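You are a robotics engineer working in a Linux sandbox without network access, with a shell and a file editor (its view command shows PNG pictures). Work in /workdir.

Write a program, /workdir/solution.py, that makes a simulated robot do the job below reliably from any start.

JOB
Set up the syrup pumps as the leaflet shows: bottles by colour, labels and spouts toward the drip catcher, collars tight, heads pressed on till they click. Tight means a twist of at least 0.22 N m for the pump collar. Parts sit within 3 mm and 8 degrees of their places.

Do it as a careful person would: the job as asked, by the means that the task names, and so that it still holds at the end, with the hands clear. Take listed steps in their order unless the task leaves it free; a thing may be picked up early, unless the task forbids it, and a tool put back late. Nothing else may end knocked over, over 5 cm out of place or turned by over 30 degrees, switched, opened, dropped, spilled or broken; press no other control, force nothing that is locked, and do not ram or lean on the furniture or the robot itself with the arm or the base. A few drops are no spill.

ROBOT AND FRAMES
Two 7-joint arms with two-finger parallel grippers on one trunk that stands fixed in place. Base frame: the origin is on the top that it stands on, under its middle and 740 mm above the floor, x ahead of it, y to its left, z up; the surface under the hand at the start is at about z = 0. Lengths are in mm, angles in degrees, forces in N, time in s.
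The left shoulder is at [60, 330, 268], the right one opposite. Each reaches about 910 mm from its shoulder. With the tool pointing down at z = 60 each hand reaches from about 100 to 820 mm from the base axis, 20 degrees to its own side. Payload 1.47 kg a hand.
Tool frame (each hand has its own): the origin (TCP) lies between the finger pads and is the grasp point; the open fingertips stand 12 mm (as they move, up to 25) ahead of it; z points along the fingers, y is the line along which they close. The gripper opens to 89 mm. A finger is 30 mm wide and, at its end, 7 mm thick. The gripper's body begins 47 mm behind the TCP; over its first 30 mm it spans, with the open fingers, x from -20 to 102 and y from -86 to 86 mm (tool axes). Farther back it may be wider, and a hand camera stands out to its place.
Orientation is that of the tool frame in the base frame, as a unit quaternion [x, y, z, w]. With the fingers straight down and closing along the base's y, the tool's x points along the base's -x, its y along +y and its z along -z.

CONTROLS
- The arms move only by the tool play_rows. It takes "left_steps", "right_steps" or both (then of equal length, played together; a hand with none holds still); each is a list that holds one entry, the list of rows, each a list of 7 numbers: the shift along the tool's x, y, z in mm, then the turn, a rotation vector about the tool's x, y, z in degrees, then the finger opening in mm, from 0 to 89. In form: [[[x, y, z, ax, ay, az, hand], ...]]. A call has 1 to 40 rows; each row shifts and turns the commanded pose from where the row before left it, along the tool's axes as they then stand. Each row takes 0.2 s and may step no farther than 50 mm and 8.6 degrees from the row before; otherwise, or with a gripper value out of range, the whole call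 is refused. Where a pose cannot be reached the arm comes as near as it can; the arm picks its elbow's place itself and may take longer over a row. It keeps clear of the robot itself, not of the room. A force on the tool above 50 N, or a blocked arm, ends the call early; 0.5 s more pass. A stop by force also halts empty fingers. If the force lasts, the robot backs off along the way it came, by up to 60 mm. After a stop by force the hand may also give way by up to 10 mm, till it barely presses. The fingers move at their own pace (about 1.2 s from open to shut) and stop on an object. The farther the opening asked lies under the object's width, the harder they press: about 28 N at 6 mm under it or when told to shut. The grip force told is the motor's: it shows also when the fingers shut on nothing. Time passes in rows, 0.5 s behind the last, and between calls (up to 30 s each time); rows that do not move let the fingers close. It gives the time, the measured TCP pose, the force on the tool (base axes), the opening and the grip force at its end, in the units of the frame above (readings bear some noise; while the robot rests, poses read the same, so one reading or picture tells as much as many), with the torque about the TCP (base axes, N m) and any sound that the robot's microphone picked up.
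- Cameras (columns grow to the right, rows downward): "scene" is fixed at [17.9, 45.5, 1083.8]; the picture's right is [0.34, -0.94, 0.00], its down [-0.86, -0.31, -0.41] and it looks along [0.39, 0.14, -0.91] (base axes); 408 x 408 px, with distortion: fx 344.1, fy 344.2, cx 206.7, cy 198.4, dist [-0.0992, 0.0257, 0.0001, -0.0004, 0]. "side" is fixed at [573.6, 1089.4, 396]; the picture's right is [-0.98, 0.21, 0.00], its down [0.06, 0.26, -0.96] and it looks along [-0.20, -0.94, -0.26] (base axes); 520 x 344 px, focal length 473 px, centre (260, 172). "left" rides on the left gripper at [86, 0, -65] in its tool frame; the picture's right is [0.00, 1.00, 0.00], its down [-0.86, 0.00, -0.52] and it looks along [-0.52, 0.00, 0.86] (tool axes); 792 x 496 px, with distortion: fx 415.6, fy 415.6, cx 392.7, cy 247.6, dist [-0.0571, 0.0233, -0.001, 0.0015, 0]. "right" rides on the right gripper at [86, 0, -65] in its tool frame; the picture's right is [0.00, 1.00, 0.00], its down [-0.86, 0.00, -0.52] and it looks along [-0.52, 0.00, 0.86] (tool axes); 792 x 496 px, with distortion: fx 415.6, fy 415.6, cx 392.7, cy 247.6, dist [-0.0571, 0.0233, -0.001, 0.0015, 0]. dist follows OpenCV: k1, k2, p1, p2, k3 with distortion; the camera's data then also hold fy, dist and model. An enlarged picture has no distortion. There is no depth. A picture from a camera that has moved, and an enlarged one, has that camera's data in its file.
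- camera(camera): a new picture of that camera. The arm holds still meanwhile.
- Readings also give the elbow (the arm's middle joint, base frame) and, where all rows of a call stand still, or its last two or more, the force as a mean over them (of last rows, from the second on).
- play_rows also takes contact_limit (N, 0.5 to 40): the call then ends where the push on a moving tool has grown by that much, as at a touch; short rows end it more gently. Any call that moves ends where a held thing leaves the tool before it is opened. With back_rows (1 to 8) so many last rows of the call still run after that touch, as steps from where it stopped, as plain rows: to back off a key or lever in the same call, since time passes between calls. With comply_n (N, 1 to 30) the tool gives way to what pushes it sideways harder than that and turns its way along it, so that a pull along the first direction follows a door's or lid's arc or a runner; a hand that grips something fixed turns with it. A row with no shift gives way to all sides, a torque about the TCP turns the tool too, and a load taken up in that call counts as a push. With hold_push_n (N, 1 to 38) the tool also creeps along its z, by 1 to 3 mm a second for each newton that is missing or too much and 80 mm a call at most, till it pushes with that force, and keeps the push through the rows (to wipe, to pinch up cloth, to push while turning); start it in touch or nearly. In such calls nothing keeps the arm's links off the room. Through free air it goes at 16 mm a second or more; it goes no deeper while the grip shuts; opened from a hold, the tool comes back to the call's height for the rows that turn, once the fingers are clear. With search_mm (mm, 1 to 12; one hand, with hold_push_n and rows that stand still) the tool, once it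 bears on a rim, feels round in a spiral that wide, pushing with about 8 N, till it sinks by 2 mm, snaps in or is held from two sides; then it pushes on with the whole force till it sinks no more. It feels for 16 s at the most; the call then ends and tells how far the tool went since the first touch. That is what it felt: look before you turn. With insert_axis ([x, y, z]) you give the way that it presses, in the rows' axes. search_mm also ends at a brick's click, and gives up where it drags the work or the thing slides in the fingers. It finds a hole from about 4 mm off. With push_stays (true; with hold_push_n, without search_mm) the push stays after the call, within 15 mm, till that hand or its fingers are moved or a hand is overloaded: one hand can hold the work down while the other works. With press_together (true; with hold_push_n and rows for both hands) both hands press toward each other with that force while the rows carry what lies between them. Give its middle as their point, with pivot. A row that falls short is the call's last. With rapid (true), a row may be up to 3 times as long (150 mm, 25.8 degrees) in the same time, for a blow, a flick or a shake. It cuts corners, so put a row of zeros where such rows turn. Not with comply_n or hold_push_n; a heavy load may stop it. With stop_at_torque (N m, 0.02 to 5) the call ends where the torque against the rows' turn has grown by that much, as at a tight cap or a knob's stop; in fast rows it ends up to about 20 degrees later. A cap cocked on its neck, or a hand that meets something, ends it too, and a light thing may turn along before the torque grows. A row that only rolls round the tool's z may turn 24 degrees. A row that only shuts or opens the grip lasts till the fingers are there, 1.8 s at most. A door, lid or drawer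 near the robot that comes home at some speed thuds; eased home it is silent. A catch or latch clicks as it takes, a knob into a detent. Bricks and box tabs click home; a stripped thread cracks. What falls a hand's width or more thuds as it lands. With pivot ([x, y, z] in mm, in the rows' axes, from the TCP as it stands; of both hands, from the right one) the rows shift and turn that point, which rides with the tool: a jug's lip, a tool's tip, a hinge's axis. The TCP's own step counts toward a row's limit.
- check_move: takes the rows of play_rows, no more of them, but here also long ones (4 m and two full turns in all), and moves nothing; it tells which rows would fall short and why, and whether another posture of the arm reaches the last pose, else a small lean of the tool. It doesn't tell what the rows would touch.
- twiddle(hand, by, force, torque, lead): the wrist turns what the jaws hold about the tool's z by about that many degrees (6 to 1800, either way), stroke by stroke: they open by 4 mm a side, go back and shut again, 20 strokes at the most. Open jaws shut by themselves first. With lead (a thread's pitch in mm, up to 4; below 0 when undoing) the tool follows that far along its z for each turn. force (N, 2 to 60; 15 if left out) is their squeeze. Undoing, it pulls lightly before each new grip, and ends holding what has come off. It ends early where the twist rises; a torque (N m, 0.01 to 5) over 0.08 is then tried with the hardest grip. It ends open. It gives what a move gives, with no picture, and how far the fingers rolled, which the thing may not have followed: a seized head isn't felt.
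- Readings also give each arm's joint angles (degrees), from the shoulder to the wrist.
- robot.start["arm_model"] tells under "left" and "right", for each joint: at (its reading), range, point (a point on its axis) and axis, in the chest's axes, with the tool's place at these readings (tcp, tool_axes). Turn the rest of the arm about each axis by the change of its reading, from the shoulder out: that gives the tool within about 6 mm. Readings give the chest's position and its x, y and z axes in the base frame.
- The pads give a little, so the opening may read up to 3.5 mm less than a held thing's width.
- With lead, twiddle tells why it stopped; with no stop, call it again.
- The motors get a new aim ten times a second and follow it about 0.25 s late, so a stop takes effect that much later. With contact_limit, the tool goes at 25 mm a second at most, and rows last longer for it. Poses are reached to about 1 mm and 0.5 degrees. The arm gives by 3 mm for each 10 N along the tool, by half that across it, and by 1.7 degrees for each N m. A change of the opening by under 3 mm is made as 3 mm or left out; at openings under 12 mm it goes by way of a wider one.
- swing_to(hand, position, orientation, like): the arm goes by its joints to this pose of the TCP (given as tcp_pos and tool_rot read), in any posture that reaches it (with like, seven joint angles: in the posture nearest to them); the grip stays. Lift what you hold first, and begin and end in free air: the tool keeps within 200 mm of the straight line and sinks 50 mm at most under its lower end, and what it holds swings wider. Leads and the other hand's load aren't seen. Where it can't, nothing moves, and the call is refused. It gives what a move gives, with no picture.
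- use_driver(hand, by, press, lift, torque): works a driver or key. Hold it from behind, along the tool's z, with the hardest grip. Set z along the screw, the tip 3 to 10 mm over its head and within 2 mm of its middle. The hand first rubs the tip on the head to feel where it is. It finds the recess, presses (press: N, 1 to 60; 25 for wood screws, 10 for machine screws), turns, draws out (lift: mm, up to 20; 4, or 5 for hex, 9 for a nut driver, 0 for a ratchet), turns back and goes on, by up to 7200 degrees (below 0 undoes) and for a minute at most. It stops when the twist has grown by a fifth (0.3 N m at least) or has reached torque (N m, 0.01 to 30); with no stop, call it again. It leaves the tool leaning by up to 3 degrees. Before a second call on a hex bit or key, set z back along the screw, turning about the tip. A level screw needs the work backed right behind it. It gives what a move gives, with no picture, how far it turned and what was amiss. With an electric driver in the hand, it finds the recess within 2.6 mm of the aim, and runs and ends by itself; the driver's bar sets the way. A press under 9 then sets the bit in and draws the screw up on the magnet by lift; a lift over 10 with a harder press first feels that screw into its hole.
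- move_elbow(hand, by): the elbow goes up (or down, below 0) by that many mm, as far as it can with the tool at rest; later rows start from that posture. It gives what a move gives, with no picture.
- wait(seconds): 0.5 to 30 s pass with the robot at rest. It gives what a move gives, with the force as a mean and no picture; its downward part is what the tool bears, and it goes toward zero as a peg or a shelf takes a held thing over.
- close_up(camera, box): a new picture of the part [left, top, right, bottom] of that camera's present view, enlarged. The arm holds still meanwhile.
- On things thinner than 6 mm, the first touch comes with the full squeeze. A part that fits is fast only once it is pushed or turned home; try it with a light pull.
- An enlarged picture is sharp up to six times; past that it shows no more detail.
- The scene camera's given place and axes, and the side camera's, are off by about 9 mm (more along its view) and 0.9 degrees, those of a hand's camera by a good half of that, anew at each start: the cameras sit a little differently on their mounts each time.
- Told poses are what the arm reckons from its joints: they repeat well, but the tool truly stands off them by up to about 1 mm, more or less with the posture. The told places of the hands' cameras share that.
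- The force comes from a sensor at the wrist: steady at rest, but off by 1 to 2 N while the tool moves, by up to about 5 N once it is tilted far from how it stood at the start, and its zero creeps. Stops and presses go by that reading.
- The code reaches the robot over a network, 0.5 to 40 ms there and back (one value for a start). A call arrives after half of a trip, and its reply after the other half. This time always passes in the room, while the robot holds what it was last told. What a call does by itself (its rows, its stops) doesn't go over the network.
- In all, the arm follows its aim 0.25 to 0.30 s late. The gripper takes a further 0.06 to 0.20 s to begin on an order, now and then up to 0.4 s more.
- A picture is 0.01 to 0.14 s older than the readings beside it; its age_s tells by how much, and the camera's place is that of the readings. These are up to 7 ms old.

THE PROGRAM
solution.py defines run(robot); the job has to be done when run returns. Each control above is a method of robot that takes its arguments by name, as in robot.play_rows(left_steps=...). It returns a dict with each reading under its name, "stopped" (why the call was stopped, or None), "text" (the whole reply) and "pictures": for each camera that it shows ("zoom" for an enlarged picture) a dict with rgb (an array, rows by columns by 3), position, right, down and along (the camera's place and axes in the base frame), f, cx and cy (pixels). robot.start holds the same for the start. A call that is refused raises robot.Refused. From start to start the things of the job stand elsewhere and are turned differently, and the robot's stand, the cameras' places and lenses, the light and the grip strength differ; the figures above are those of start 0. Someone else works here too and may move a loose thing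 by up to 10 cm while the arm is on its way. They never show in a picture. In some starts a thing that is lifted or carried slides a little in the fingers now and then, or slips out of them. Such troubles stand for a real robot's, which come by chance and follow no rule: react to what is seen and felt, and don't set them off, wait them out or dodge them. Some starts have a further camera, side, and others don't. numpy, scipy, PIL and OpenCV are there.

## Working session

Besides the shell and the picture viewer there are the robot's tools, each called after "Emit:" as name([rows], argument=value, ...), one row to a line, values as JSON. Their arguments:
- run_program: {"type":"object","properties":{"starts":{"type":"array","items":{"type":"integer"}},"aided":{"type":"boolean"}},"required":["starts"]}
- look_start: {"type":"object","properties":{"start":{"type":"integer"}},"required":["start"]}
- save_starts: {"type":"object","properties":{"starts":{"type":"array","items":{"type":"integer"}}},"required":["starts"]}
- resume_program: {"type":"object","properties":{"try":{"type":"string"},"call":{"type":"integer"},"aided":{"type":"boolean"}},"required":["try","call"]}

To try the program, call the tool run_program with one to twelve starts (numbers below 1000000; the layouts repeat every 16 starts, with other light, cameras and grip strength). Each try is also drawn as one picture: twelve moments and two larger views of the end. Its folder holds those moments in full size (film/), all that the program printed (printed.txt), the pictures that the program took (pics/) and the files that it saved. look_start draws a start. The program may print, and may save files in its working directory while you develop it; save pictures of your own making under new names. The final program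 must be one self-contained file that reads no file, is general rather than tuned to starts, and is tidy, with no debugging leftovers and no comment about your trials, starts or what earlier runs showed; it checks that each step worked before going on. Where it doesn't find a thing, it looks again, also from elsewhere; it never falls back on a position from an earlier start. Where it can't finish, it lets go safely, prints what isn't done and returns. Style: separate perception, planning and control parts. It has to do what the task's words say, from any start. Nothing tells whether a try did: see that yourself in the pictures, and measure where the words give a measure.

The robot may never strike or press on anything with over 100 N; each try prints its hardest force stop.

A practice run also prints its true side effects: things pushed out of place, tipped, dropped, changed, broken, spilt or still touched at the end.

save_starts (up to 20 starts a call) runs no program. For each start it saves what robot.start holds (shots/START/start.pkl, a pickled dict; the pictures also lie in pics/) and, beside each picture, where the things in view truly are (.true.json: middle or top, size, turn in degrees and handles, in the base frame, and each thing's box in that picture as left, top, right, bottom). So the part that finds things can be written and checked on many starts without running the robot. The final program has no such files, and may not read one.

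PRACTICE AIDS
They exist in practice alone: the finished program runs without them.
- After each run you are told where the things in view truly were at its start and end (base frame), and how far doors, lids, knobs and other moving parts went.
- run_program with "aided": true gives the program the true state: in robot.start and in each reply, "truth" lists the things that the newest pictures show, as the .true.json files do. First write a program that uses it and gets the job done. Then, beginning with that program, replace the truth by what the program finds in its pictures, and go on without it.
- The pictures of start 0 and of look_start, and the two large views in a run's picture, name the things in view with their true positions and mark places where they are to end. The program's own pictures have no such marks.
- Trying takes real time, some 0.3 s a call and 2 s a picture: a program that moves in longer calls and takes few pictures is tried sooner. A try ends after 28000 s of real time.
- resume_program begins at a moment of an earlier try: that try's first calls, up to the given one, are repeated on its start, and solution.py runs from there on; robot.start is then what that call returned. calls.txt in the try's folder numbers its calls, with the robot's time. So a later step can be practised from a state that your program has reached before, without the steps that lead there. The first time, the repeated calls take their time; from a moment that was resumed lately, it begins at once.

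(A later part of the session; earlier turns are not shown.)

```bash
cd /workdir; cat src/f_control.py; cat src/g_job.py
```

```text
# =============================================================================
# Control: one hand with its camera
# =============================================================================

class Setback(Exception):
    """A step did not come off."""


class Impasse(Setback):
    """There is no way to go about a step."""


class Hand:
    """Moves one arm. Rows add to the commanded pose, so that pose is kept here as the aim."""

    def __init__(self, robot, side):
        self.robot, self.side, self.mount = robot, side, Mount()
        self._read(robot.start)
        self.aim, self.asked = self.pose, float(np.clip(self.opening, 0, 89))
        self.trail = collections.deque(maxlen=200)      # the poses it last went through
        picture = robot.start["pictures"][side]
        self.camera, self.lens = inverse(self.pose) @ camera_pose(picture), picture

    def _reading(self, name):
        return np.array(self.reply[f"{self.side}_{name}"], float)

    def _read(self, reply):
        self.reply, self.pose = reply, np.eye(4)
        self.pose[:3, :3] = Rotation.from_quat(self._reading("tool_rot")).as_matrix()
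        self.pose[:3, 3] = self._reading("tcp_pos")

    def _order(self, control, **arguments):
        try:
            self._read(control(**arguments))
        except self.robot.Refused as refusal:
            raise Setback(f"the {self.side} arm refused an order") from refusal

    @property
    def opening(self):
        return float(self._reading("opening"))

    @property
    def force(self):
        return self._reading("ft_force")

    def _rows(self, poses, start):
        return [[*map(float, untwist(inverse(first) @ second)), self.asked]
                for first, second in itertools.pairwise([start, *poses])]

    def _play(self, rows, **options):
        self._order(self.robot.play_rows, **{f"{self.side}_steps": [rows]}, **options)
        LOG(self, rows, options)
        return self.reply["stopped"]

    @property
    def fell_short(self):
        return any("out of reach" in key for key in self.reply)

    @property
    def heard(self):
        return str(self.reply.get("heard") or "")

    @property
    def grips(self):
        return self._reading("gripper_force") > 4 and self.opening > 3

    @property
    def contorted(self):
        """Whether the arm has drifted far from the plain posture in which the plans take it to be."""
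        joints = self._reading("joint angles")
        return abs(joints[2]) > 50 or abs(180 + joints[6] * SENSES[self.side] - roll_of(self.side, self.pose)) > 60

    @property
    def elbow_sunk(self):
        """Whether the elbow has swung down to one side, so that the forearm comes near the things."""
        elbow = self._reading("elbow") - SHOULDERS[self.side]
        return elbow[2] < 160 and abs(elbow @ direction(heading(wrist_of(self.side, self.pose)) + 90)) > 120

    def can_follow(self, *legs):
        """Asks the robot whether the arm gets through these lists of poses, one after the other."""
        for stride in itertools.count(1):
            poses = [pose for leg in legs for pose in leg[(len(leg) - 1) % stride::stride]]
            if len(poses) <= 40:
                break
        try:
            reply = self.robot.check_move(**{f"{self.side}_steps": [self._rows(poses, self.aim)]})
        except self.robot.Refused as refusal:
            NOTE("check refused", refusal)
            return False
        CHECKED(self, reply, poses)
        return "every row is in reach" in reply["text"]

    def follow(self, poses, **options):
        """Goes through the poses, one to a row, and rests. Returns why it was stopped, or None."""
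        poses = list(poses) + ([] if options else [poses[-1]])
        for first in range(0, len(poses), 40):
            part = poses[first:first + 40]
            stopped = self._play(self._rows(part, self.aim), **options)
            self.trail += part[:np.argmin([length(untwist(inverse(self.pose) @ pose)) for pose in part]) + 1]
            if stopped or self.fell_short or "hold_push_n" in options:
                self.aim = self.pose
                return stopped or ("out of reach" if self.fell_short else None)
            self.aim = part[-1]
        if not options and length(self.force) < 8:
            self.aim = self.aim @ twist(*0.3 * untwist(inverse(self.aim) @ self.pose))
        return None

    def go(self, poses):
        """Goes through the poses in free air. A slanted hand goes bit by bit, with an eye on the elbow."""
        stride = 6 if any(map(slanted, poses)) else len(poses)
        for first in range(0, len(poses), stride):
            if stopped := self.follow(poses[first:first + stride]):
                raise Setback(f"the {self.side} arm was stopped ({stopped.split(';')[0]})")
            if slanted(self.pose) and self.elbow_sunk:
                self._order(self.robot.move_elbow, hand=self.side, by=150)
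                LOG(self, [], {"elbow": self._reading("elbow")})

    def move(self, goal, pace=ROW_SHIFT):
        self.go(line(self.aim, goal, pace))

    def rise(self, z, pace=15.0):
        """Goes straight up toward the height, as far as the arm gets."""
        if (by := highest(self.side, self.aim, z) - self.aim[2, 3]) > 1:
            self.follow(line(self.aim, raised(self.aim, by), pace))

    def retrace(self, z):
        """Goes back along the way it came till it is at this height, and well within the arm's reach."""
        way = [self.aim]
        while self.trail and (way[-1][2, 3] < z or not in_reach(self.side, way[-1], 0.0)):
            way += line(way[-1], self.trail.pop(), 20.0)
        if len(way) > 1:
            self.go(way[1:])

    def feel(self, goal, limit, pace=4.0):
        """Goes straight toward the goal till the push has grown by the limit; tells whether it did."""
        stopped = self.follow(line(self.aim, goal, pace), contact_limit=limit)
        if stopped and "force" not in stopped:
            raise Setback(f"the {self.side} arm was stopped ({stopped.split(';')[0]})")
        return bool(stopped)

    def press(self, force, rows, shift=(0.0, 0.0), **options):
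        """Pushes straight down with the force, and meanwhile shifts by so much in the level."""
        poses = [twist(*np.multiply(shift, min(1.0, (row + 1) / max(rows - 2, 1)))) @ self.aim for row in range(rows)]
        self.follow(poses, hold_push_n=force, insert_axis=(-UP @ self.aim[:3, :3]).tolist(), **options)

    def screw(self, by, torque, lead):
        """Turns what lies between the fingers, stroke by stroke. Returns how far, and why it stopped."""
        self._order(self.robot.twiddle, hand=self.side, by=by, force=15, torque=torque, lead=lead)
        LOG(self, [], {})
        self.aim, self.asked = self.pose, self.opening
        return abs(self.reply.get("fingers rolled", 0.0)), self.reply["stopped"] or ""

    def swing(self, goal):
        """Goes by the joints to the goal, into a plain posture with the elbow up."""
        first = -heading(wrist_of(self.side, goal)) * SENSES[self.side]
        last = (roll_of(self.side, goal) - 180) * SENSES[self.side]
        self._order(self.robot.swing_to, hand=self.side, position=goal[:3, 3].tolist(),
                    orientation=Rotation.from_matrix(goal[:3, :3]).as_quat().tolist(),
                    like=[first, 0.0, 0.0, 100.0, 0.0, 90.0, last])
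        LOG(self, [], {"swing": 1})
        self.trail.clear()
        self.aim = self.pose

    def set_fingers(self, opening):
        self.asked = float(np.clip(opening, 0, 89))
        self._play([[0.0] * 6 + [self.asked]])

    def view_from(self, tool):
        """What the camera would take in with the tool at this pose; the picture itself is not new."""
        view = View(self.lens, self.mount, [Thing("fingers", Shape(finger_solids(self.opening)), tool)])
        view.told = tool @ self.camera
        return view

    def fingers_in(self, views):
        """The mean of whole views, posed in the tool's frame: the fingers stand out in it, and all else fades."""
        mean = sum(view.rgb.astype(np.float32) for view in views) / len(views)
        view = View({**self.lens, "rgb": mean.round().astype(np.uint8)}, self.mount)
        view.told = self.camera
        return view

    def look(self, points=None, margin=12.0):
        """A new picture, enlarged around the points if they are given."""
        size = np.array(self.lens["rgb"].shape[1::-1])
        if points is None:
            picture = self.robot.camera(camera=self.side)["pictures"][self.side]
        else:
            view = self.view_from(self.pose)
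            pixels = view.project(points)
            spare = margin * view.focal[0] / length(view.eye - points, axis=1).min()
            low, high = np.clip(pixels.min(0) - spare, 0, size - 40), np.clip(pixels.max(0) + spare, 40, size)
            low, high = np.minimum(low, high - 40), np.maximum(high, low + 40)
            picture = self.robot.close_up(camera=self.side, box=[*map(int, low), *map(int, high)])["pictures"]["zoom"]
        KEEP(self, picture)
        self.pose = camera_pose(picture) @ inverse(self.camera)
        return View(picture, self.mount, self.view_from(self.pose).in_the_way)


# =============================================================================
# Control: looking, taking and carrying
# =============================================================================

ABOVE_ALL, PLAINLY_NEW = 350.0, 0.38


class Worker:
    """One arm at work among the things on the bench, while the other stays out of its way."""

    def __init__(self, robot):
        self.hand, self.idle = Hand(robot, "left"), Hand(robot, "right")
        self.bench = Bench()
        self.plan = None        # the one that is being carried out
        self.load = None        # the part in the fingers, posed in the tool's frame

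    @property
    def carried(self):
        return self.load.at(self.hand.pose @ self.load.pose)

    def obstacles(self, *without, side=None):
        return self.bench.things(*without) + robot_in_the_way(side or self.hand.side)

    def try_routes(self, hand, goal):
        """Goes to the goal by a clear route that the arm can follow; tells whether there was one."""
        for poses in itertools.islice(routes(hand.side, hand.aim, goal, hand.asked, self.obstacles(), self.load), 5):
            if hand.can_follow(poses):
                hand.go(poses)
                return True
        NOTE("no route", goal[:3, 3])
        return False

    def straighten(self):
        """Brings the arm back into its plain posture, in free air."""
        hand = self.hand
        goal = home(hand.side, np.clip(roll_of(hand.side, hand.aim), 60, 300))
        if not self.try_routes(hand, goal):
            hand.rise(goal[2, 3])
        if hand.pose[2, 3] > ABOVE_ALL - 10:
            with contextlib.suppress(Setback):
                hand.swing(goal)

    def reach(self, goal):
        """Goes to the goal, if need be in another posture; tells whether the arm got there."""
        if self.try_routes(self.hand, goal):
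            return True
        if not self.hand.contorted:
            return False
        self.straighten()
        return self.try_routes(self.hand, goal)

    def travel(self, goal):
        if not self.reach(goal):
            raise Setback(f"the {self.hand.side} arm has no clear way")

    def park(self):
        self.hand.asked = 20.0
        for goal in PARKING[self.hand.side]:
            self.travel(goal)
        self.hand, self.idle = self.idle, self.hand

    def make_room(self):
        """Lifts both hands above all things, and takes the right arm out of the way."""
        for hand in (self.hand, self.idle):
            hand.rise(ABOVE_ALL)
        self.hand, self.idle = self.idle, self.hand
        self.park()

    def use(self, side):
        """Makes this arm the one at work."""
        if side != self.hand.side:
            self.travel(home(self.hand.side))
            self.park()
            for goal in [*PARKING[side][-2::-1], home(side)]:
                self.travel(goal)
        if self.hand.contorted:
            self.straighten()

    def look_at(self, points, azimuth, distance, lean=0.0, margin=15.0):
        """Goes to where the camera sees the points, and returns that view; None if it gets to no such place."""
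        hand = self.hand
        hand.asked = 89.0
        for tool in itertools.islice(vantages(hand.side, hand.camera, points, azimuth, distance, lean,
                                              self.obstacles()), 3):
            if self.reach(tool):
                return hand.look(points, margin)
        return None

    def calibrate(self, fingers):
        """Looks at the caddy from all sides to learn how the camera sits; returns the views."""
        mount, caddy = self.hand.mount, self.bench.caddy
        inward = heading(SHOULDERS[self.hand.side] - caddy.middle)
        top = mapped(caddy.pose, lattice((-130, 0, 130), (-72, 0, 72), [CADDY_TOP + 1]))
        views = [self.look_at(top, inward + turn, distance, lean, 30.0) for turn, distance, lean
                 in ((125, 400, 0), (65, 300, -20), (0, 430, 10), (0, 260, 0), (-65, 420, -20), (-125, 300, 0))]
        views, before = [view for view in views if view], mount.error
        match = calibrate(mount, views, caddy, 4.0, self.bench.things(caddy), fingers)
        NOTE("calibrated", mount.error, match, len(views))
        if not match.good(0.72):
            mount.error = before
            raise Setback("the caddy does not show clearly")
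        self.bench.move_station(upright(*match.pose[:2, 3], 0, yaw_of(match.pose)))
        return views

    def read_tags(self, views):
        """Which colour goes into which pocket; where the tags do not show, the leaflet's order stands."""
        caddy, others = self.bench.caddy, self.bench.things(self.bench.caddy)
        view = self.look_at(mapped(caddy.pose, np.vstack(TAGS) - (0, 1, 0)), yaw_of(caddy.pose) + 90, 280)
        self.bench.colours = pocket_colours(caddy, [view] if view else views, others) or LEAFLET_COLOURS

    def look_at_side(self, bottle, turn):
        """A view of the side that faces -y after this turn of the bottle's frame; the view also corrects that frame."""
        side = bottle.pose @ twist(about_z=turn)
        patches = mapped(side, LABEL_PATCHES.reshape(-1, 3) - (0, 1, 0))
        if view := self.look_at(patches, yaw_of(side) + 90, 230, margin=60.0):
            if (match := self.sight(bottle, (4, 4, 0, 0, 0, 3), view)).good():
                bottle.pose = match.pose
        return view

    def read_label(self, bottle, views=()):
        """Looks at the bottle's sides, as far as the camera gets at them, till it is clear which bears the label."""
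        if len(bottle.label_turns) > 1:
            narrow_label(bottle, views, self.bench.things(bottle))
        for turn in FACES:
            if turn in bottle.label_turns and len(bottle.label_turns) > 1 and (view := self.look_at_side(bottle, turn)):
                narrow_label(bottle, [view], self.bench.things(bottle))

    def look_round(self, feet, size):
        """Views from three sides, as far as the camera gets there, of where a part of this size may be."""
        spot, extent = self.bench.free_point(feet.mean(0)), max(np.ptp(feet[:, :2], axis=0).max() / 2 + size, 55.0)
        inward = heading(SHOULDERS["left"] - spot)
        return [view for turn in (-95, 0, 95)
                if (view := self.look_at(spot[None], inward + turn, 230 + size, margin=extent))]

    def examine(self, feet, sure, views):
        """Looks for the missing parts at a place. If the camera can't get near, these views do."""
        bench = self.bench
        if bench.missing():
            close = self.look_round(feet, max(PARTS[name].radius for name in bench.missing()))
            spot = Thing("spot", SPRING, twist(*bench.free_point(feet.mean(0)) - SPRING.middle))
            bench.examine(feet, sure, close if len(close) > 1 else close + best_views(views, spot, bench.things(), 3))

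    def find_again(self, part):
        """Looks how a part has come to rest that may have rolled since it was let go."""
        self.use("left")
        feet = feet_around(part.points * (1, 1, 0))
        if views := self.look_round(feet, part.shape.radius):
            match = recognise(part.name, feet, views, self.bench.things(part) + ROBOT)
            NOTE("found again", part, match)
            if not match.good(TELLING[part.name] - LENIENCE):
                raise Setback(f"the {part.name} has rolled away")
            part.pose = match.pose

    def seek(self, views, near):
        """Looks wherever a missing part may have come to rest, the likely places first."""
        bench = self.bench
        novelties = bench.novelties(views) if bench.missing() else []
        NOTE("novelties", [(feet.mean(0), clearness) for feet, clearness in novelties])
        for feet, clearness in novelties:
            if clearness > PLAINLY_NEW:
                self.examine(feet, not bench.explains(feet), views)
        bench.find_standing(views)
        for feet in bench.hiding_places(near) + [feet for feet, clearness in novelties if clearness <= PLAINLY_NEW]:
            self.examine(feet, False, views)

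    def look_over_table(self):
        """Yields ever more views of the table: one round of them, then another from elsewhere."""
        views = []
        self.use("left")
        for poses in SURVEYS:
            self.hand.asked = 89.0
            views += [self.hand.look() for tool in poses if self.reach(tool)]
            if views:
                yield views

    def sort_stock(self, views):
        """Reads the bottles' colours and labels, and notes which parts are in their slots."""
        self.bench.name_bottles(views)
        for bottle in [part for part in self.bench.loose if part.name == "bottle" and part.standing]:
            self.read_label(bottle, views)
        self.bench.note_seated()

    def first_survey(self):
        """Finds all things, and how the camera sits."""
        for views in self.look_over_table():
            self.bench = bench = Bench()
            if bench.find_caddy(views):
                bench.find_fixtures(views)
                bench.find_standing(views)
                if not bench.missing():
                    break
        if not self.bench.caddy:
            raise Setback("the caddy does not show")
        self.read_tags(views + self.calibrate(self.hand.fingers_in(views)))
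        bench.remember(views)
        self.sort_stock(views)

    def survey_again(self, near):
        """Finds what has moved or fallen, beginning near where something went wrong."""
        bench, found = self.bench, False
        for views in self.look_over_table():
            if found := bench.find_station(views):
                bench.check_loose(views)
                bench.find_fixtures(views)
                self.seek(views, near)
                if not bench.missing():
                    break
        if not found:
            raise Setback("the caddy does not show")
        bench.doubt([])
        self.sort_stock(views)

    def sight(self, thing, spread, view=None, within=()):
        """The thing's match from where the hand is, near its expected pose. Within are the things that make it up."""
        view = view or self.hand.look(thing.points, 6 + max(spread[:3]))
        others = self.bench.things(thing, *within) + ([self.carried] if self.load else [])
        match = locate(thing, [view], spread, others)
        if thing.name == "head":
            match = with_spout(match, [view], others)
        NOTE("sight", thing.name, match, untwist(inverse(thing.pose) @ match.pose))
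        return match

    def has_hold(self):
        return self.hand.grips and abs(self.hand.opening - self.plan.hold.width) < 4

    def check_load(self, view=None):
        """Makes sure that the part is still in the fingers, and finds how it sits there."""
        hand, name = self.hand, self.load.name
        if not self.has_hold():
            raise Setback(f"the {name} is not in the fingers")
        if not hand.mount.known:
            return
        view = view or hand.look(self.carried.points, 10)
        pinch = hand.pose @ twist(z=fingertips_ahead(hand.opening) - 6)
        match = fit(self.carried, [view], (2, 0, 0, 0, 0, 0), (0, 0.5, 0.3, 0.3, 0.7, 0.3), axes=pinch)
        NOTE("in hand", name, match, untwist(inverse(pinch) @ match.pose @ inverse(self.carried.pose) @ pinch), TRUE(name, self.carried.middle))
        for sunk in (3, 13, 23):
            if match.good(0.9 if sunk < 10 else 0.7):
                break
            slid = fit(self.carried.at(raised(self.carried.pose, -sunk)), [view], (4, 0, 6, 0, 6, 0),
                       (0, 0.5, 0, 0.5, 0, 0.5), axes=pinch)
            NOTE("slid" if slid.share > match.share + 0.1 else "no slide", name, slid, untwist(inverse(pinch) @ slid.pose @ inverse(self.carried.pose) @ pinch))
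            match = slid if slid.share > match.share + 0.1 else match
        if not match.good(0.65 if name == "catcher" else 0.35, 10):
            raise Setback(f"the {name} does not sit in the fingers as it should")
        self.load.pose = inverse(hand.pose) @ match.pose

    def approach(self, plan):
        """Goes to the plan's part and looks where exactly it is. Tells whether the plan still fits it."""
        self.plan, part, hold = plan, plan.part, plan.hold
        self.hand.asked = hold.width + hold.spare
        self.travel(backed_off(part, plan.grasp, APPROACH))
        if not self.hand.mount.known:
            return True
        view = self.hand.look(part.points, 10)
        match = self.sight(part, (4.2, 4.2, 0, 0, 0, 0 if part.standing and hold.alike == ANY_TURN else 4), view)
        if not match.good(0.5):
            raise Setback(f"the {part.name} is not where it was")
        planned, part.pose = part.pose, match.pose
        if part.name == "collar" and overturned(part, view, self.bench.things(part)):
            part.pose = part.pose @ END_OVER_END
        return angle_between(planned, part.pose) < 12

    def take(self):
        """Grips the plan's part and lifts it."""
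        hand, plan, part, hold = self.hand, self.plan, self.plan.part, self.plan.hold
        hand.move(backed_off(part, plan.grasp, 55))
        if hand.feel(plan.grasp, 6) and length(hand.pose[:3, 3] - plan.grasp[:3, 3]) > 2.5:
            raise Setback(f"the fingers met something beside the {part.name}")
        hand.set_fingers(hold.width - hold.squeeze)
        if not self.has_hold():
            hand.set_fingers(hold.width + hold.spare)
            raise Setback(f"the fingers did not close on the {part.name}")
        self.load = part.at(inverse(hand.pose) @ part.pose)
        self.load.pose[1, 3] -= mapped(self.load.pose, UP * hold.height)[1]
        self.bench.loose.remove(part)
        hand.move(drawn_out(part, hold, hand.aim), 15)
        self.check_load()

    def holding_at(self, pose):
        """The tool's pose that brings the load to this pose."""
        return pose @ inverse(self.load.pose)

    def let_go(self, place):
        """Opens the fingers a little and draws the hand back. Returns the part, now loose at the place."""
        hand, part = self.hand, self.load.at(place)
        hand.set_fingers(self.plan.hold.width + (5 if part.name == "catcher" else 10))
        self.load = None
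        self.bench.loose.append(part)
        hand.move(backed_off(part, hand.aim, RETREAT), 12)
        return part

    def set_down(self, place):
        """Lowers the load toward the place till it touches, and leaves it there. Returns the part."""
        if not self.hand.feel(self.holding_at(raised(place, 6)), 4):
            self.hand.feel(self.holding_at(raised(place, -4)), 4)
        return self.let_go(place)

    def put_back(self):
        plan = self.plan
        if apart(self.carried.pose, plan.place) < 20:
            self.hand.rise(plan.release[2, 3] + plan.hold.hover)
        self.travel(drawn_out(plan.part, plan.hold, self.holding_at(plan.part.pose)))
        self.set_down(plan.part.pose)

    def put_down_here(self):
        self.set_down(raised(self.carried.pose, -lowest(self.carried)))

    def back_off(self):
        """After a setback: gets rid of what the hand still holds, and lifts it clear."""
        for way_out in (self.put_back, self.put_down_here):
            with contextlib.suppress(Setback):
                if self.load and self.hand.grips:
                    way_out()
        self.load = None
        self.bench.forget_near(self.hand.pose)
        with contextlib.suppress(Setback):
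            self.hand.rise(max(self.hand.aim[2, 3] + 130, 260))
            self.hand.retrace(200.0)
```

```bash
cd /workdir; cat src/h_steps.py
```

```text
# =============================================================================
# The job
# =============================================================================

THREAD_PITCH, COLLAR_TORQUE = 3.0, 0.3
PLAIN_COST, MISHAP_COST, TURNOVER_COST, DEAD_END_COST = 24.0, 15.0, 120.0, 250.0
DETOUR_COSTS = {"left": 8.0, "right": 45.0}
MOST_EFFORTS, IMPASSE_EFFORTS = 12, 3
# The height above where a part comes to rest at which it is still free, and that at which it may be let go.
ENTRIES = {"bottle": (29, 4), "body": (118, 3), "collar": (59, 6.5), "spring": (49, 4), "head": (18, 10.5)}
# Shifts and turns against the catcher's seat, each with the pace at which it is gone to.
CATCHER_WAY = (((-2, 1.5, 18, 8, 1.2), 10), ((-2, 1.5, 8.3, 8, 1.2), 2), ((0.7, 0, 8.3, 8, 1.2), 1),
               ((0.5, 0, 5.5, 8, 0), 1), ((0.3, -1, 5, 8, 0), 1))


class Job(Worker):
    """The leaflet's steps."""

    def __init__(self, robot):
        super().__init__(robot)
        self.fastened = set()       # slots
        self.mishaps = []           # the tool's poses at which something went wrong

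    # ---- Choosing what to move, and how

    def direct_plans(self, part, pocket):
        bench = self.bench
        passed = [bench.caddy] if part.name == "catcher" else bench.stack(pocket)
        return plans(picks("left", part, self.obstacles(side="left")), bench.place_of(part.name, pocket), pocket,
                     self.obstacles(*passed, side="left"))

    def onward_cost(self, part, pocket):
        """The cost of the next move of a part that waits at an open place: to its slot, or onto its foot or side."""
        others = self.obstacles(side="left")
        if tilt_of(part.pose) > 135:
            return TURNOVER_COST + 0.05 * abs(length(part.middle - SHOULDERS["left"]) - 480)
        found = (self.direct_plans(part, pocket) if goes_straight_in(part)
                 else plans(picks("left", part, others), upright(*part.middle[:2]), None, others))
        return found[0].cost if found else DEAD_END_COST

    def detours(self, part, pocket, rests):
        """Ways to move a part to an open place and rest it there, costed together with its next move."""
        self.bench.loose.remove(part)
        more_holds = () if part.at(rests[0]).standing else SHIFTING_HOLDS.get(part.name, ())
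        taken = {side: picks(side, part, self.obstacles(side=side), more_holds) for side in DETOUR_COSTS}
        found = []
        for place in [place for rest in rests for place in open_places(part, rest, self.obstacles())]:
            ways = [plan for side in taken for plan in plans(taken[side], place, None, self.obstacles(side=side))[:6]]
            if ways and ((onward := self.onward_cost(part.at(place), pocket)) < DEAD_END_COST or not part.standing):
                found += [replace(plan, cost=0.5 * plan.cost + onward + DETOUR_COSTS[plan.side]) for plan in ways]
        self.bench.loose.append(part)
        return found

    def options(self, parts, pocket):
        """Yields lists of plans for these parts: first the plain ways, then those with more steps."""
        direct = [plan for part in parts if goes_straight_in(part) and part.label_turns == (0,)
                  for plan in self.direct_plans(part, pocket)[:24]]
        yield [plan for plan in direct if plan.cost < PLAIN_COST]
        yield ([plan for plan in direct if plan.cost >= PLAIN_COST]
               + [plan for part in parts if part.name != "body" and (part.standing or not goes_straight_in(part))
                  for plan in self.detours(part, pocket, [np.eye(4)])])
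        yield [plan for part in parts if not part.standing for plan in self.detours(part, pocket, lying_rests(part))]

    def clearings(self, parts):
        """Ways to move other parts that stand close by these to open places."""
        near = [other for other in self.bench.loose
                if other not in parts and other.standing and other.name != "body" and gap(other, parts, 45.0) < 45]
        return [plan for other in near
                for plan in self.detours(other, self.bench.open_pockets(other.name)[0], [np.eye(4)])]

    def mishaps_at(self, *tools):
        """How often something has gone wrong with the tool at about these poses."""
        return sum(apart(mishap, tool) < 40 and angle_between(mishap, tool) < 20
                   for mishap in self.mishaps for tool in tools)

    def first_possible(self, found):
        """The cheapest of the plans that its arm can carry out; that arm is then at work."""
        def cost(plan):
            return plan.cost + MISHAP_COST * self.mishaps_at(plan.grasp, plan.release)

        for plan in sorted(found, key=cost)[:60]:
            self.use(plan.side)
            if (legs := way_of(plan, self.hand.aim, self.obstacles())) and self.hand.can_follow(*legs):
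                NOTE("plan", plan.part, plan.side, HELD(plan), plan.pocket, plan.cost)
                return plan
            NOTE("not possible", plan.part, plan.side, HELD(plan), plan.cost, bool(legs))
        return None

    def rake(self, part):
        """Pushes a part into the open, unless that has been tried on it in vain. Tells whether it did."""
        self.use("left")
        hand = self.hand
        hand.asked = 0.0
        for above, behind, beyond in itertools.islice(rakes(hand.side, part, self.obstacles(part)), 20):
            there = next(routes(hand.side, hand.aim, above, 0, self.obstacles()), None)
            if there and hand.can_follow(there, [behind], [beyond]):
                NOTE("rake", part, behind[:3, 3], beyond[:3, 3], slant_of(behind), self.mishaps_at(behind, beyond))
                if self.mishaps_at(behind, beyond):
                    return False
                hand.go(there)
                if not hand.feel(behind, 4):
                    hand.feel(beyond, 6)
                return True
        return False

    def choose(self, name):
        """The best way to fill a slot with a part of this kind, or else to move one to a better place.

        A part that blocks a slot comes first, then one that has fallen. If none can be taken, room is made round them.
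        """
        bench = self.bench
        parts = [part for part in bench.loose if part.name == name]
        parts = [part for part in parts if bench.pocket_under(part) is not None][:1] or parts
        for standing, pocket in itertools.product((False, True), bench.open_pockets(name)):
            fitting = [part for part in parts
                       if part.standing == standing and part.colour in ("", bench.colours[pocket])]
            for found in self.options(fitting, pocket):
                if plan := self.first_possible(found):
                    return plan
        if plan := self.first_possible(self.clearings(parts)):
            return plan
        if any(map(self.rake, parts)):
            raise Setback(f"the {name} had to be pushed into the open")
        bench.doubt(parts)
        raise Impasse(f"no {name} is to be seen within reach")

    # ---- Putting a part into its slot

    def step_aside(self, station):
        """Moves a load that is held from the side to where the camera sees most of the station beyond it."""
        hand, back = self.hand, -unit(self.hand.aim[:3, 2] * (1, 1, 0))
        ways = [line(hand.aim, twist(*by * back + aside * np.cross(UP, back) + 12 * UP) @ hand.aim, 15)
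                for by, aside in lattice((0, 40, 80, 120, 160), (0, -45, 45, -90, 90))]

        def worth(way):
            outline = Outline(hand.view_from(way[-1]), station, [self.load.at(way[-1] @ self.load.pose)])
            return len(outline) * outline.scale ** 2

        for way in sorted(ways, key=worth, reverse=True):
            if (in_reach(hand.side, way[-1]) and clearance(way, hand.opening, self.obstacles(), self.load) > 3
                    and hand.can_follow(way)):
                hand.go(way)
                return

    def aim(self):
        """From one picture of the load and of what it goes onto, the place as the arm must take it.

        All that lies under the place is found as a whole; then, if it shows well, the part that takes the load.
        Where the fingers hide it all, the place stays where it was last seen.
        """
        plan, bench, start = self.plan, self.bench, self.hand.aim
        if plan.part.name in ("catcher", "bottle"):
            under, mate = [bench.caddy, *bench.placed.values()], bench.caddy
            spot, margin = mapped(plan.place, self.load.shape.points * (1, 1, 0)), 60
        else:
            under, mate = bench.stack(plan.pocket), bench.stack(plan.pocket)[:2][-1]
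            spot, margin = np.vstack([part.points[part.points[:, 2] > 100] for part in under]), 12
        whole = joined("station", under)
        if not plan.part.standing:
            self.step_aside(whole)
        self.check_load(view := self.hand.look(np.vstack([self.carried.points, spot]), margin))
        change = np.eye(4)
        if (match := self.sight(whole, (3, 3, 0, 0, 0, 1.5), view, under)).good(0.4):
            change = match.pose @ inverse(whole.pose)
        elif match.count >= 20:
            raise Setback("the caddy is not where it was")
        if (match := self.sight(mate.at(change @ mate.pose), (1, 1, 0, 0, 0, 0), view, [mate])).good(0.65, 35):
            change = match.pose @ inverse(mate.pose)
        if not plan.part.standing:
            self.hand.move(start, 15)
        return change @ plan.place

    def lower(self, place):
        """Lowers the load onto the place till it touches; returns how far above it that was."""
        self.hand.feel(self.holding_at(raised(place, -2.5)), 4 if self.load.name == "bottle" else 3, 3.0)
        NOTE("lowered", untwist(inverse(place) @ self.carried.pose), self.hand.force)
        return self.carried.pose[2, 3] - place[2, 3]

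    def put_catcher(self, place):
        """The tray's back wall leaves no room for a finger, so the catcher goes in tilted, a corner first."""
        flip = twist(about_z=180 * round(yaw_of(inverse(self.bench.caddy.pose) @ place) / 180))
        for step, pace in CATCHER_WAY:
            self.hand.move(self.holding_at(place @ flip @ twist(*step) @ flip), pace)
        return True

    def put_on(self, place):
        """Lowers the load to where it rests; if it bears on a rim, feels round. Tells whether it got there."""
        free, may_stay = ENTRIES[self.load.name]
        self.hand.move(self.holding_at(raised(place, free)), 6)
        if (above := self.lower(place)) > may_stay:
            self.hand.press(8, 12, search_mm=3)
            NOTE("searched", untwist(inverse(place) @ self.carried.pose), self.hand.force, self.hand.reply["text"][:300])
            above = self.lower(place)
        return above <= may_stay

    def put_head(self, place):
        """The head goes over the stem against friction."""
        self.put_on(place)
        for force in (13, 21):
            self.hand.press(force, 10)
            NOTE("pressed", untwist(inverse(place) @ self.carried.pose), self.hand.force)
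            if self.carried.pose[2, 3] < place[2, 3] + 4:
                return True
        return False

    def put_in(self):
        """Puts the load into the slot under it and lets go. Returns the part."""
        name = self.load.name
        put = {"catcher": self.put_catcher, "head": self.put_head}.get(name, self.put_on)
        for _ in range(3):
            place = self.aim()
            if put(rest := raised(place, UNFASTENED.get(name, 0.0))):
                return self.let_go(rest)
            self.hand.move(self.holding_at(raised(place, self.plan.hold.hover)), 10)
        raise Setback(f"the {name} does not go in")

    def see_seated(self, part):
        """Looks how a part sits that was left in the caddy; it counts as placed only if it sits right."""
        match = self.sight(part, (2, 2, 6, 0, 0, 0 if HOLDS[part.name].alike == ANY_TURN else 3))
        NOTE("placed", part.name, TRUE(part.name, part.pose[:, 3]))
        if not match.good(0.45):
            raise Setback(f"the {part.name} is not on its seat")
        part.pose = match.pose
        if part.name == "bottle" and (view := self.look_at_side(part, 0)):
            if shows_label(part.pose, [view], self.bench.things(part)) is False:
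                part.label_turns = FACES[1:]
        self.bench.note_seated()

    def nudge(self, catcher):
        """Drags the catcher with the shut fingertips, at the end that is farthest from its place in the tray."""
        place = self.bench.place_of("catcher", 1)
        place = place @ twist(about_z=180 * round(yaw_of(inverse(place) @ catcher.pose) / 180))
        ends = lattice((-70, 70), [0], [CATCHER_TOP])
        spot, goal = max(zip(mapped(catcher.pose, ends), mapped(place, ends)),
                         key=lambda pair: length(pair[1][:2] - pair[0][:2]))
        tool = self.stand_over(spot + UP * fingertips_ahead(0), ANY_TURN, 0, 12, [catcher])
        self.hand.set_fingers(0)
        self.hand.feel(raised(tool, -10), 3, 3.0)
        self.hand.press(4, 14, (goal - spot)[:2])
        self.hand.asked = 89.0
        self.hand.move(raised(self.hand.aim, RETREAT), 8)
        catcher.pose = twist(*(goal - spot)) @ catcher.pose
        self.see_seated(catcher)

    def install(self, name):
        """Takes a part to its slot, or to a place from which it gets there better."""
        for part in self.bench.loose:
            if part.name == name == "catcher" and self.bench.pocket_under(part) is not None:
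                self.nudge(part)
                return
        if not self.approach(plan := self.choose(name)):
            return
        self.take()
        self.travel(self.holding_at(raised(plan.place, plan.hold.hover)))
        if plan.pocket is not None:
            self.see_seated(self.put_in())
            return
        self.check_load()
        if not (part := self.set_down(plan.place)).standing:
            self.find_again(part)
        elif part.label_turns != (0,):
            self.use("left")
            self.read_label(part)

    # ---- Fastening

    def stand_over(self, point, azimuths, stroke, opening, passed):
        """Brings the hand above the point, upright and with room for the stroke; returns its pose at the point."""
        self.use("left")
        hand = self.hand
        hand.asked = opening
        for tool in sorted(stances(point, azimuths, stroke, opening, self.obstacles(*passed)), key=self.mishaps_at):
            there = next(routes(hand.side, hand.aim, raised(tool, 45), opening, self.obstacles()), None)
            if there and hand.can_follow(there, [tool], line(tool, tool @ twist(about_z=-stroke))):
                hand.go(there)
                return tool
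        raise Setback("the hand has no room above the caddy")

    def straddle(self, pocket, part, azimuths, stroke):
        """Brings the open fingers down round a placed part."""
        hold = HOLDS[part.name]
        point = part.pose[:3, 3] + UP * (hold.height + 5 + fingertips_ahead(hold.width))
        tool = self.stand_over(point, azimuths, stroke, hold.width + 17, self.bench.stack(pocket))
        if not (match := self.sight(part, (3, 3, 0, 0, 0, 0))).good(0.45):
            raise Setback(f"the {part.name} is not where it was")
        if angle_between(part.pose, match.pose) > 12:
            part.pose = upright(*part.pose[:3, 3], yaw_of(match.pose))
            raise Setback(f"the {part.name} has turned")
        tool[:2, 3] = match.pose[:2, 3]
        if self.hand.feel(tool, 6):
            raise Setback(f"the fingers met something beside the {part.name}")

    def is_down(self, part):
        """Looks at a placed collar or head, notes its turn and height, and tells whether it is all the way down."""
        seat_z, travel = SEATS_Z[part.name], UNFASTENED[part.name]
        midway = part.at(raised(part.pose, seat_z + travel / 2 - part.pose[2, 3]))
        match = self.sight(midway, (3, 3, travel, 0, 0, 7 if part.name == "head" else 0), within=[part])
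        NOTE("fastened", TRUE(part.name, part.pose[:, 3]))
        if not match.good(0.45):
            raise Setback(f"the {part.name} is not where it was")
        down = match.pose[2, 3] < seat_z + 2.5
        part.pose = upright(*part.pose[:2, 3], seat_z if down else match.pose[2, 3], yaw_of(match.pose))
        return down

    def fasten_collar(self, pocket):
        """Screws the collar down till it is tight. One that has jammed on the way is undone again."""
        collar = self.bench.placed["collar", pocket]
        self.straddle(pocket, collar, ANY_TURN, -100)
        hand = self.hand
        for _ in range(4):
            rolled, stopped = hand.screw(1440, COLLAR_TORQUE, THREAD_PITCH)
            if tight := rolled < 25 and "torque asked" in stopped:
                break
        hand.move(raised(hand.aim, RETREAT), 12)
        if not self.is_down(collar):
            sunk = max(SEATS_Z["collar"] + UNFASTENED["collar"] - collar.pose[2, 3], 0.0)
            self.straddle(pocket, collar, ANY_TURN, 100)
            hand.screw(-360 * sunk / THREAD_PITCH - 180, 1.5 * COLLAR_TORQUE, -THREAD_PITCH)
            hand.set_fingers(HOLDS["collar"].width + 12)
            collar.pose = raised(collar.pose, sunk)
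            raise Setback("the collar does not go down")
        if not tight:
            raise Setback("the collar does not come tight")

    def turn_head(self, pocket, within):
        """Turns the head on its stem till the spout points over the catcher."""
        head, hold = self.bench.placed["head", pocket], HOLDS["head"]
        for _ in range(5):
            if abs(astray := wrapped(yaw_of(self.bench.caddy.pose) - yaw_of(head.pose))) < within:
                return
            stroke = np.clip(astray, -95, 95)
            self.straddle(pocket, head, np.add(hold.turns, yaw_of(head.pose)), stroke)
            hand = self.hand
            hand.set_fingers(hold.width - 4)
            before = hand.pose
            hand.follow(line(hand.aim, hand.aim @ twist(about_z=-stroke), turn=4.0), stop_at_torque=0.15)
            hand.set_fingers(hold.width + 10)
            head.pose = head.pose @ twist(about_z=yaw_of(hand.pose @ inverse(before)))
            hand.move(raised(hand.aim, RETREAT), 12)
            self.is_down(head)
        raise Setback("the spout does not turn toward the catcher")

    def press_home(self, tool):
        """Presses down with the shut fingertips from about this pose, harder step by step, till something clicks."""
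        hand = self.hand
        hand.set_fingers(0)
        hand.feel(raised(tool, -6), 4, 3.0)
        for _ in range(24):
            if "snap" in hand.heard or hand.force[2] > 46 or hand.pose[2, 3] < tool[2, 3] - 12:
                break
            astray = tool[:2, 3] - hand.pose[:2, 3]
            hand.follow([twist(*0.7 * astray, -2.5 if hand.force[2] < 20 else -1.3) @ hand.aim])
        hand.move(raised(tool, 8), 4)
        hand.asked = 60.0
        hand.move(raised(tool, 45), 8)

    def fasten_head(self, pocket):
        """Turns the head right and presses it down till it clicks."""
        head = self.bench.placed["head", pocket]
        self.turn_head(pocket, 3.5)
        top = head.pose[:3, 3] + UP * (HEAD.height + fingertips_ahead(0))
        tool = self.stand_over(top, ANY_TURN, 0, 50, self.bench.stack(pocket))
        if not self.is_down(head):
            self.press_home(tool)
            if not self.is_down(head):
                raise Setback("the head does not click")
        self.turn_head(pocket, 5.5)

    # ---- The order of the work

    def steps_left(self):
        """The steps still to do, in the leaflet's order, each as a verb and a slot."""
        placed = self.bench.placed
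        return ([("fasten", slot) for slot in placed if slot[0] in UNFASTENED and slot not in self.fastened]
                + [("put in", slot) for slot in SLOTS if slot not in placed])

    def do(self, verb, slot):
        if verb == "put in":
            self.install(slot[0])
        else:
            (self.fasten_collar if slot[0] == "collar" else self.fasten_head)(slot[1])
            self.fastened.add(slot)

    def work(self, surveyed=False):
        """Goes through the steps. After each setback it takes stock anew; it gives up on a step that keeps failing."""
        efforts = collections.Counter()
        while self.steps_left() and efforts[progress := len(self.bench.placed) + len(self.fastened)] < MOST_EFFORTS:
            efforts[progress] += 1
            self.plan = None
            try:
                if not self.bench.first_views:
                    self.first_survey()
                elif not surveyed:
                    self.survey_again(self.mishaps[-1])
                surveyed = True
                CHECKPOINT(self)
                NOTE("step", self.steps_left()[:1])
                for step in self.steps_left()[:1]:
                    self.do(*step)
            except Setback as setback:
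                print(f"Setback: {setback}.")
                NOTE("SETBACK", setback)
                efforts[progress] += IMPASSE_EFFORTS * isinstance(setback, Impasse)
                self.mishaps += [self.plan.grasp, self.hand.pose] if self.plan else [self.hand.pose]
                self.back_off()
                surveyed = False


def run(robot):
    job = Job(robot)
    with contextlib.suppress(Setback):
        job.make_room()
    job.work()
    with contextlib.suppress(Setback):
        job.travel(home(job.hand.side))
    left = [f"{verb} the {name}" + ("" if name == "catcher" else f" of pump {pocket + 1}")
            for verb, (name, pocket) in job.steps_left()]
    print("Not done: " + "; ".join(left) if left else "The pumps are set up.")
```

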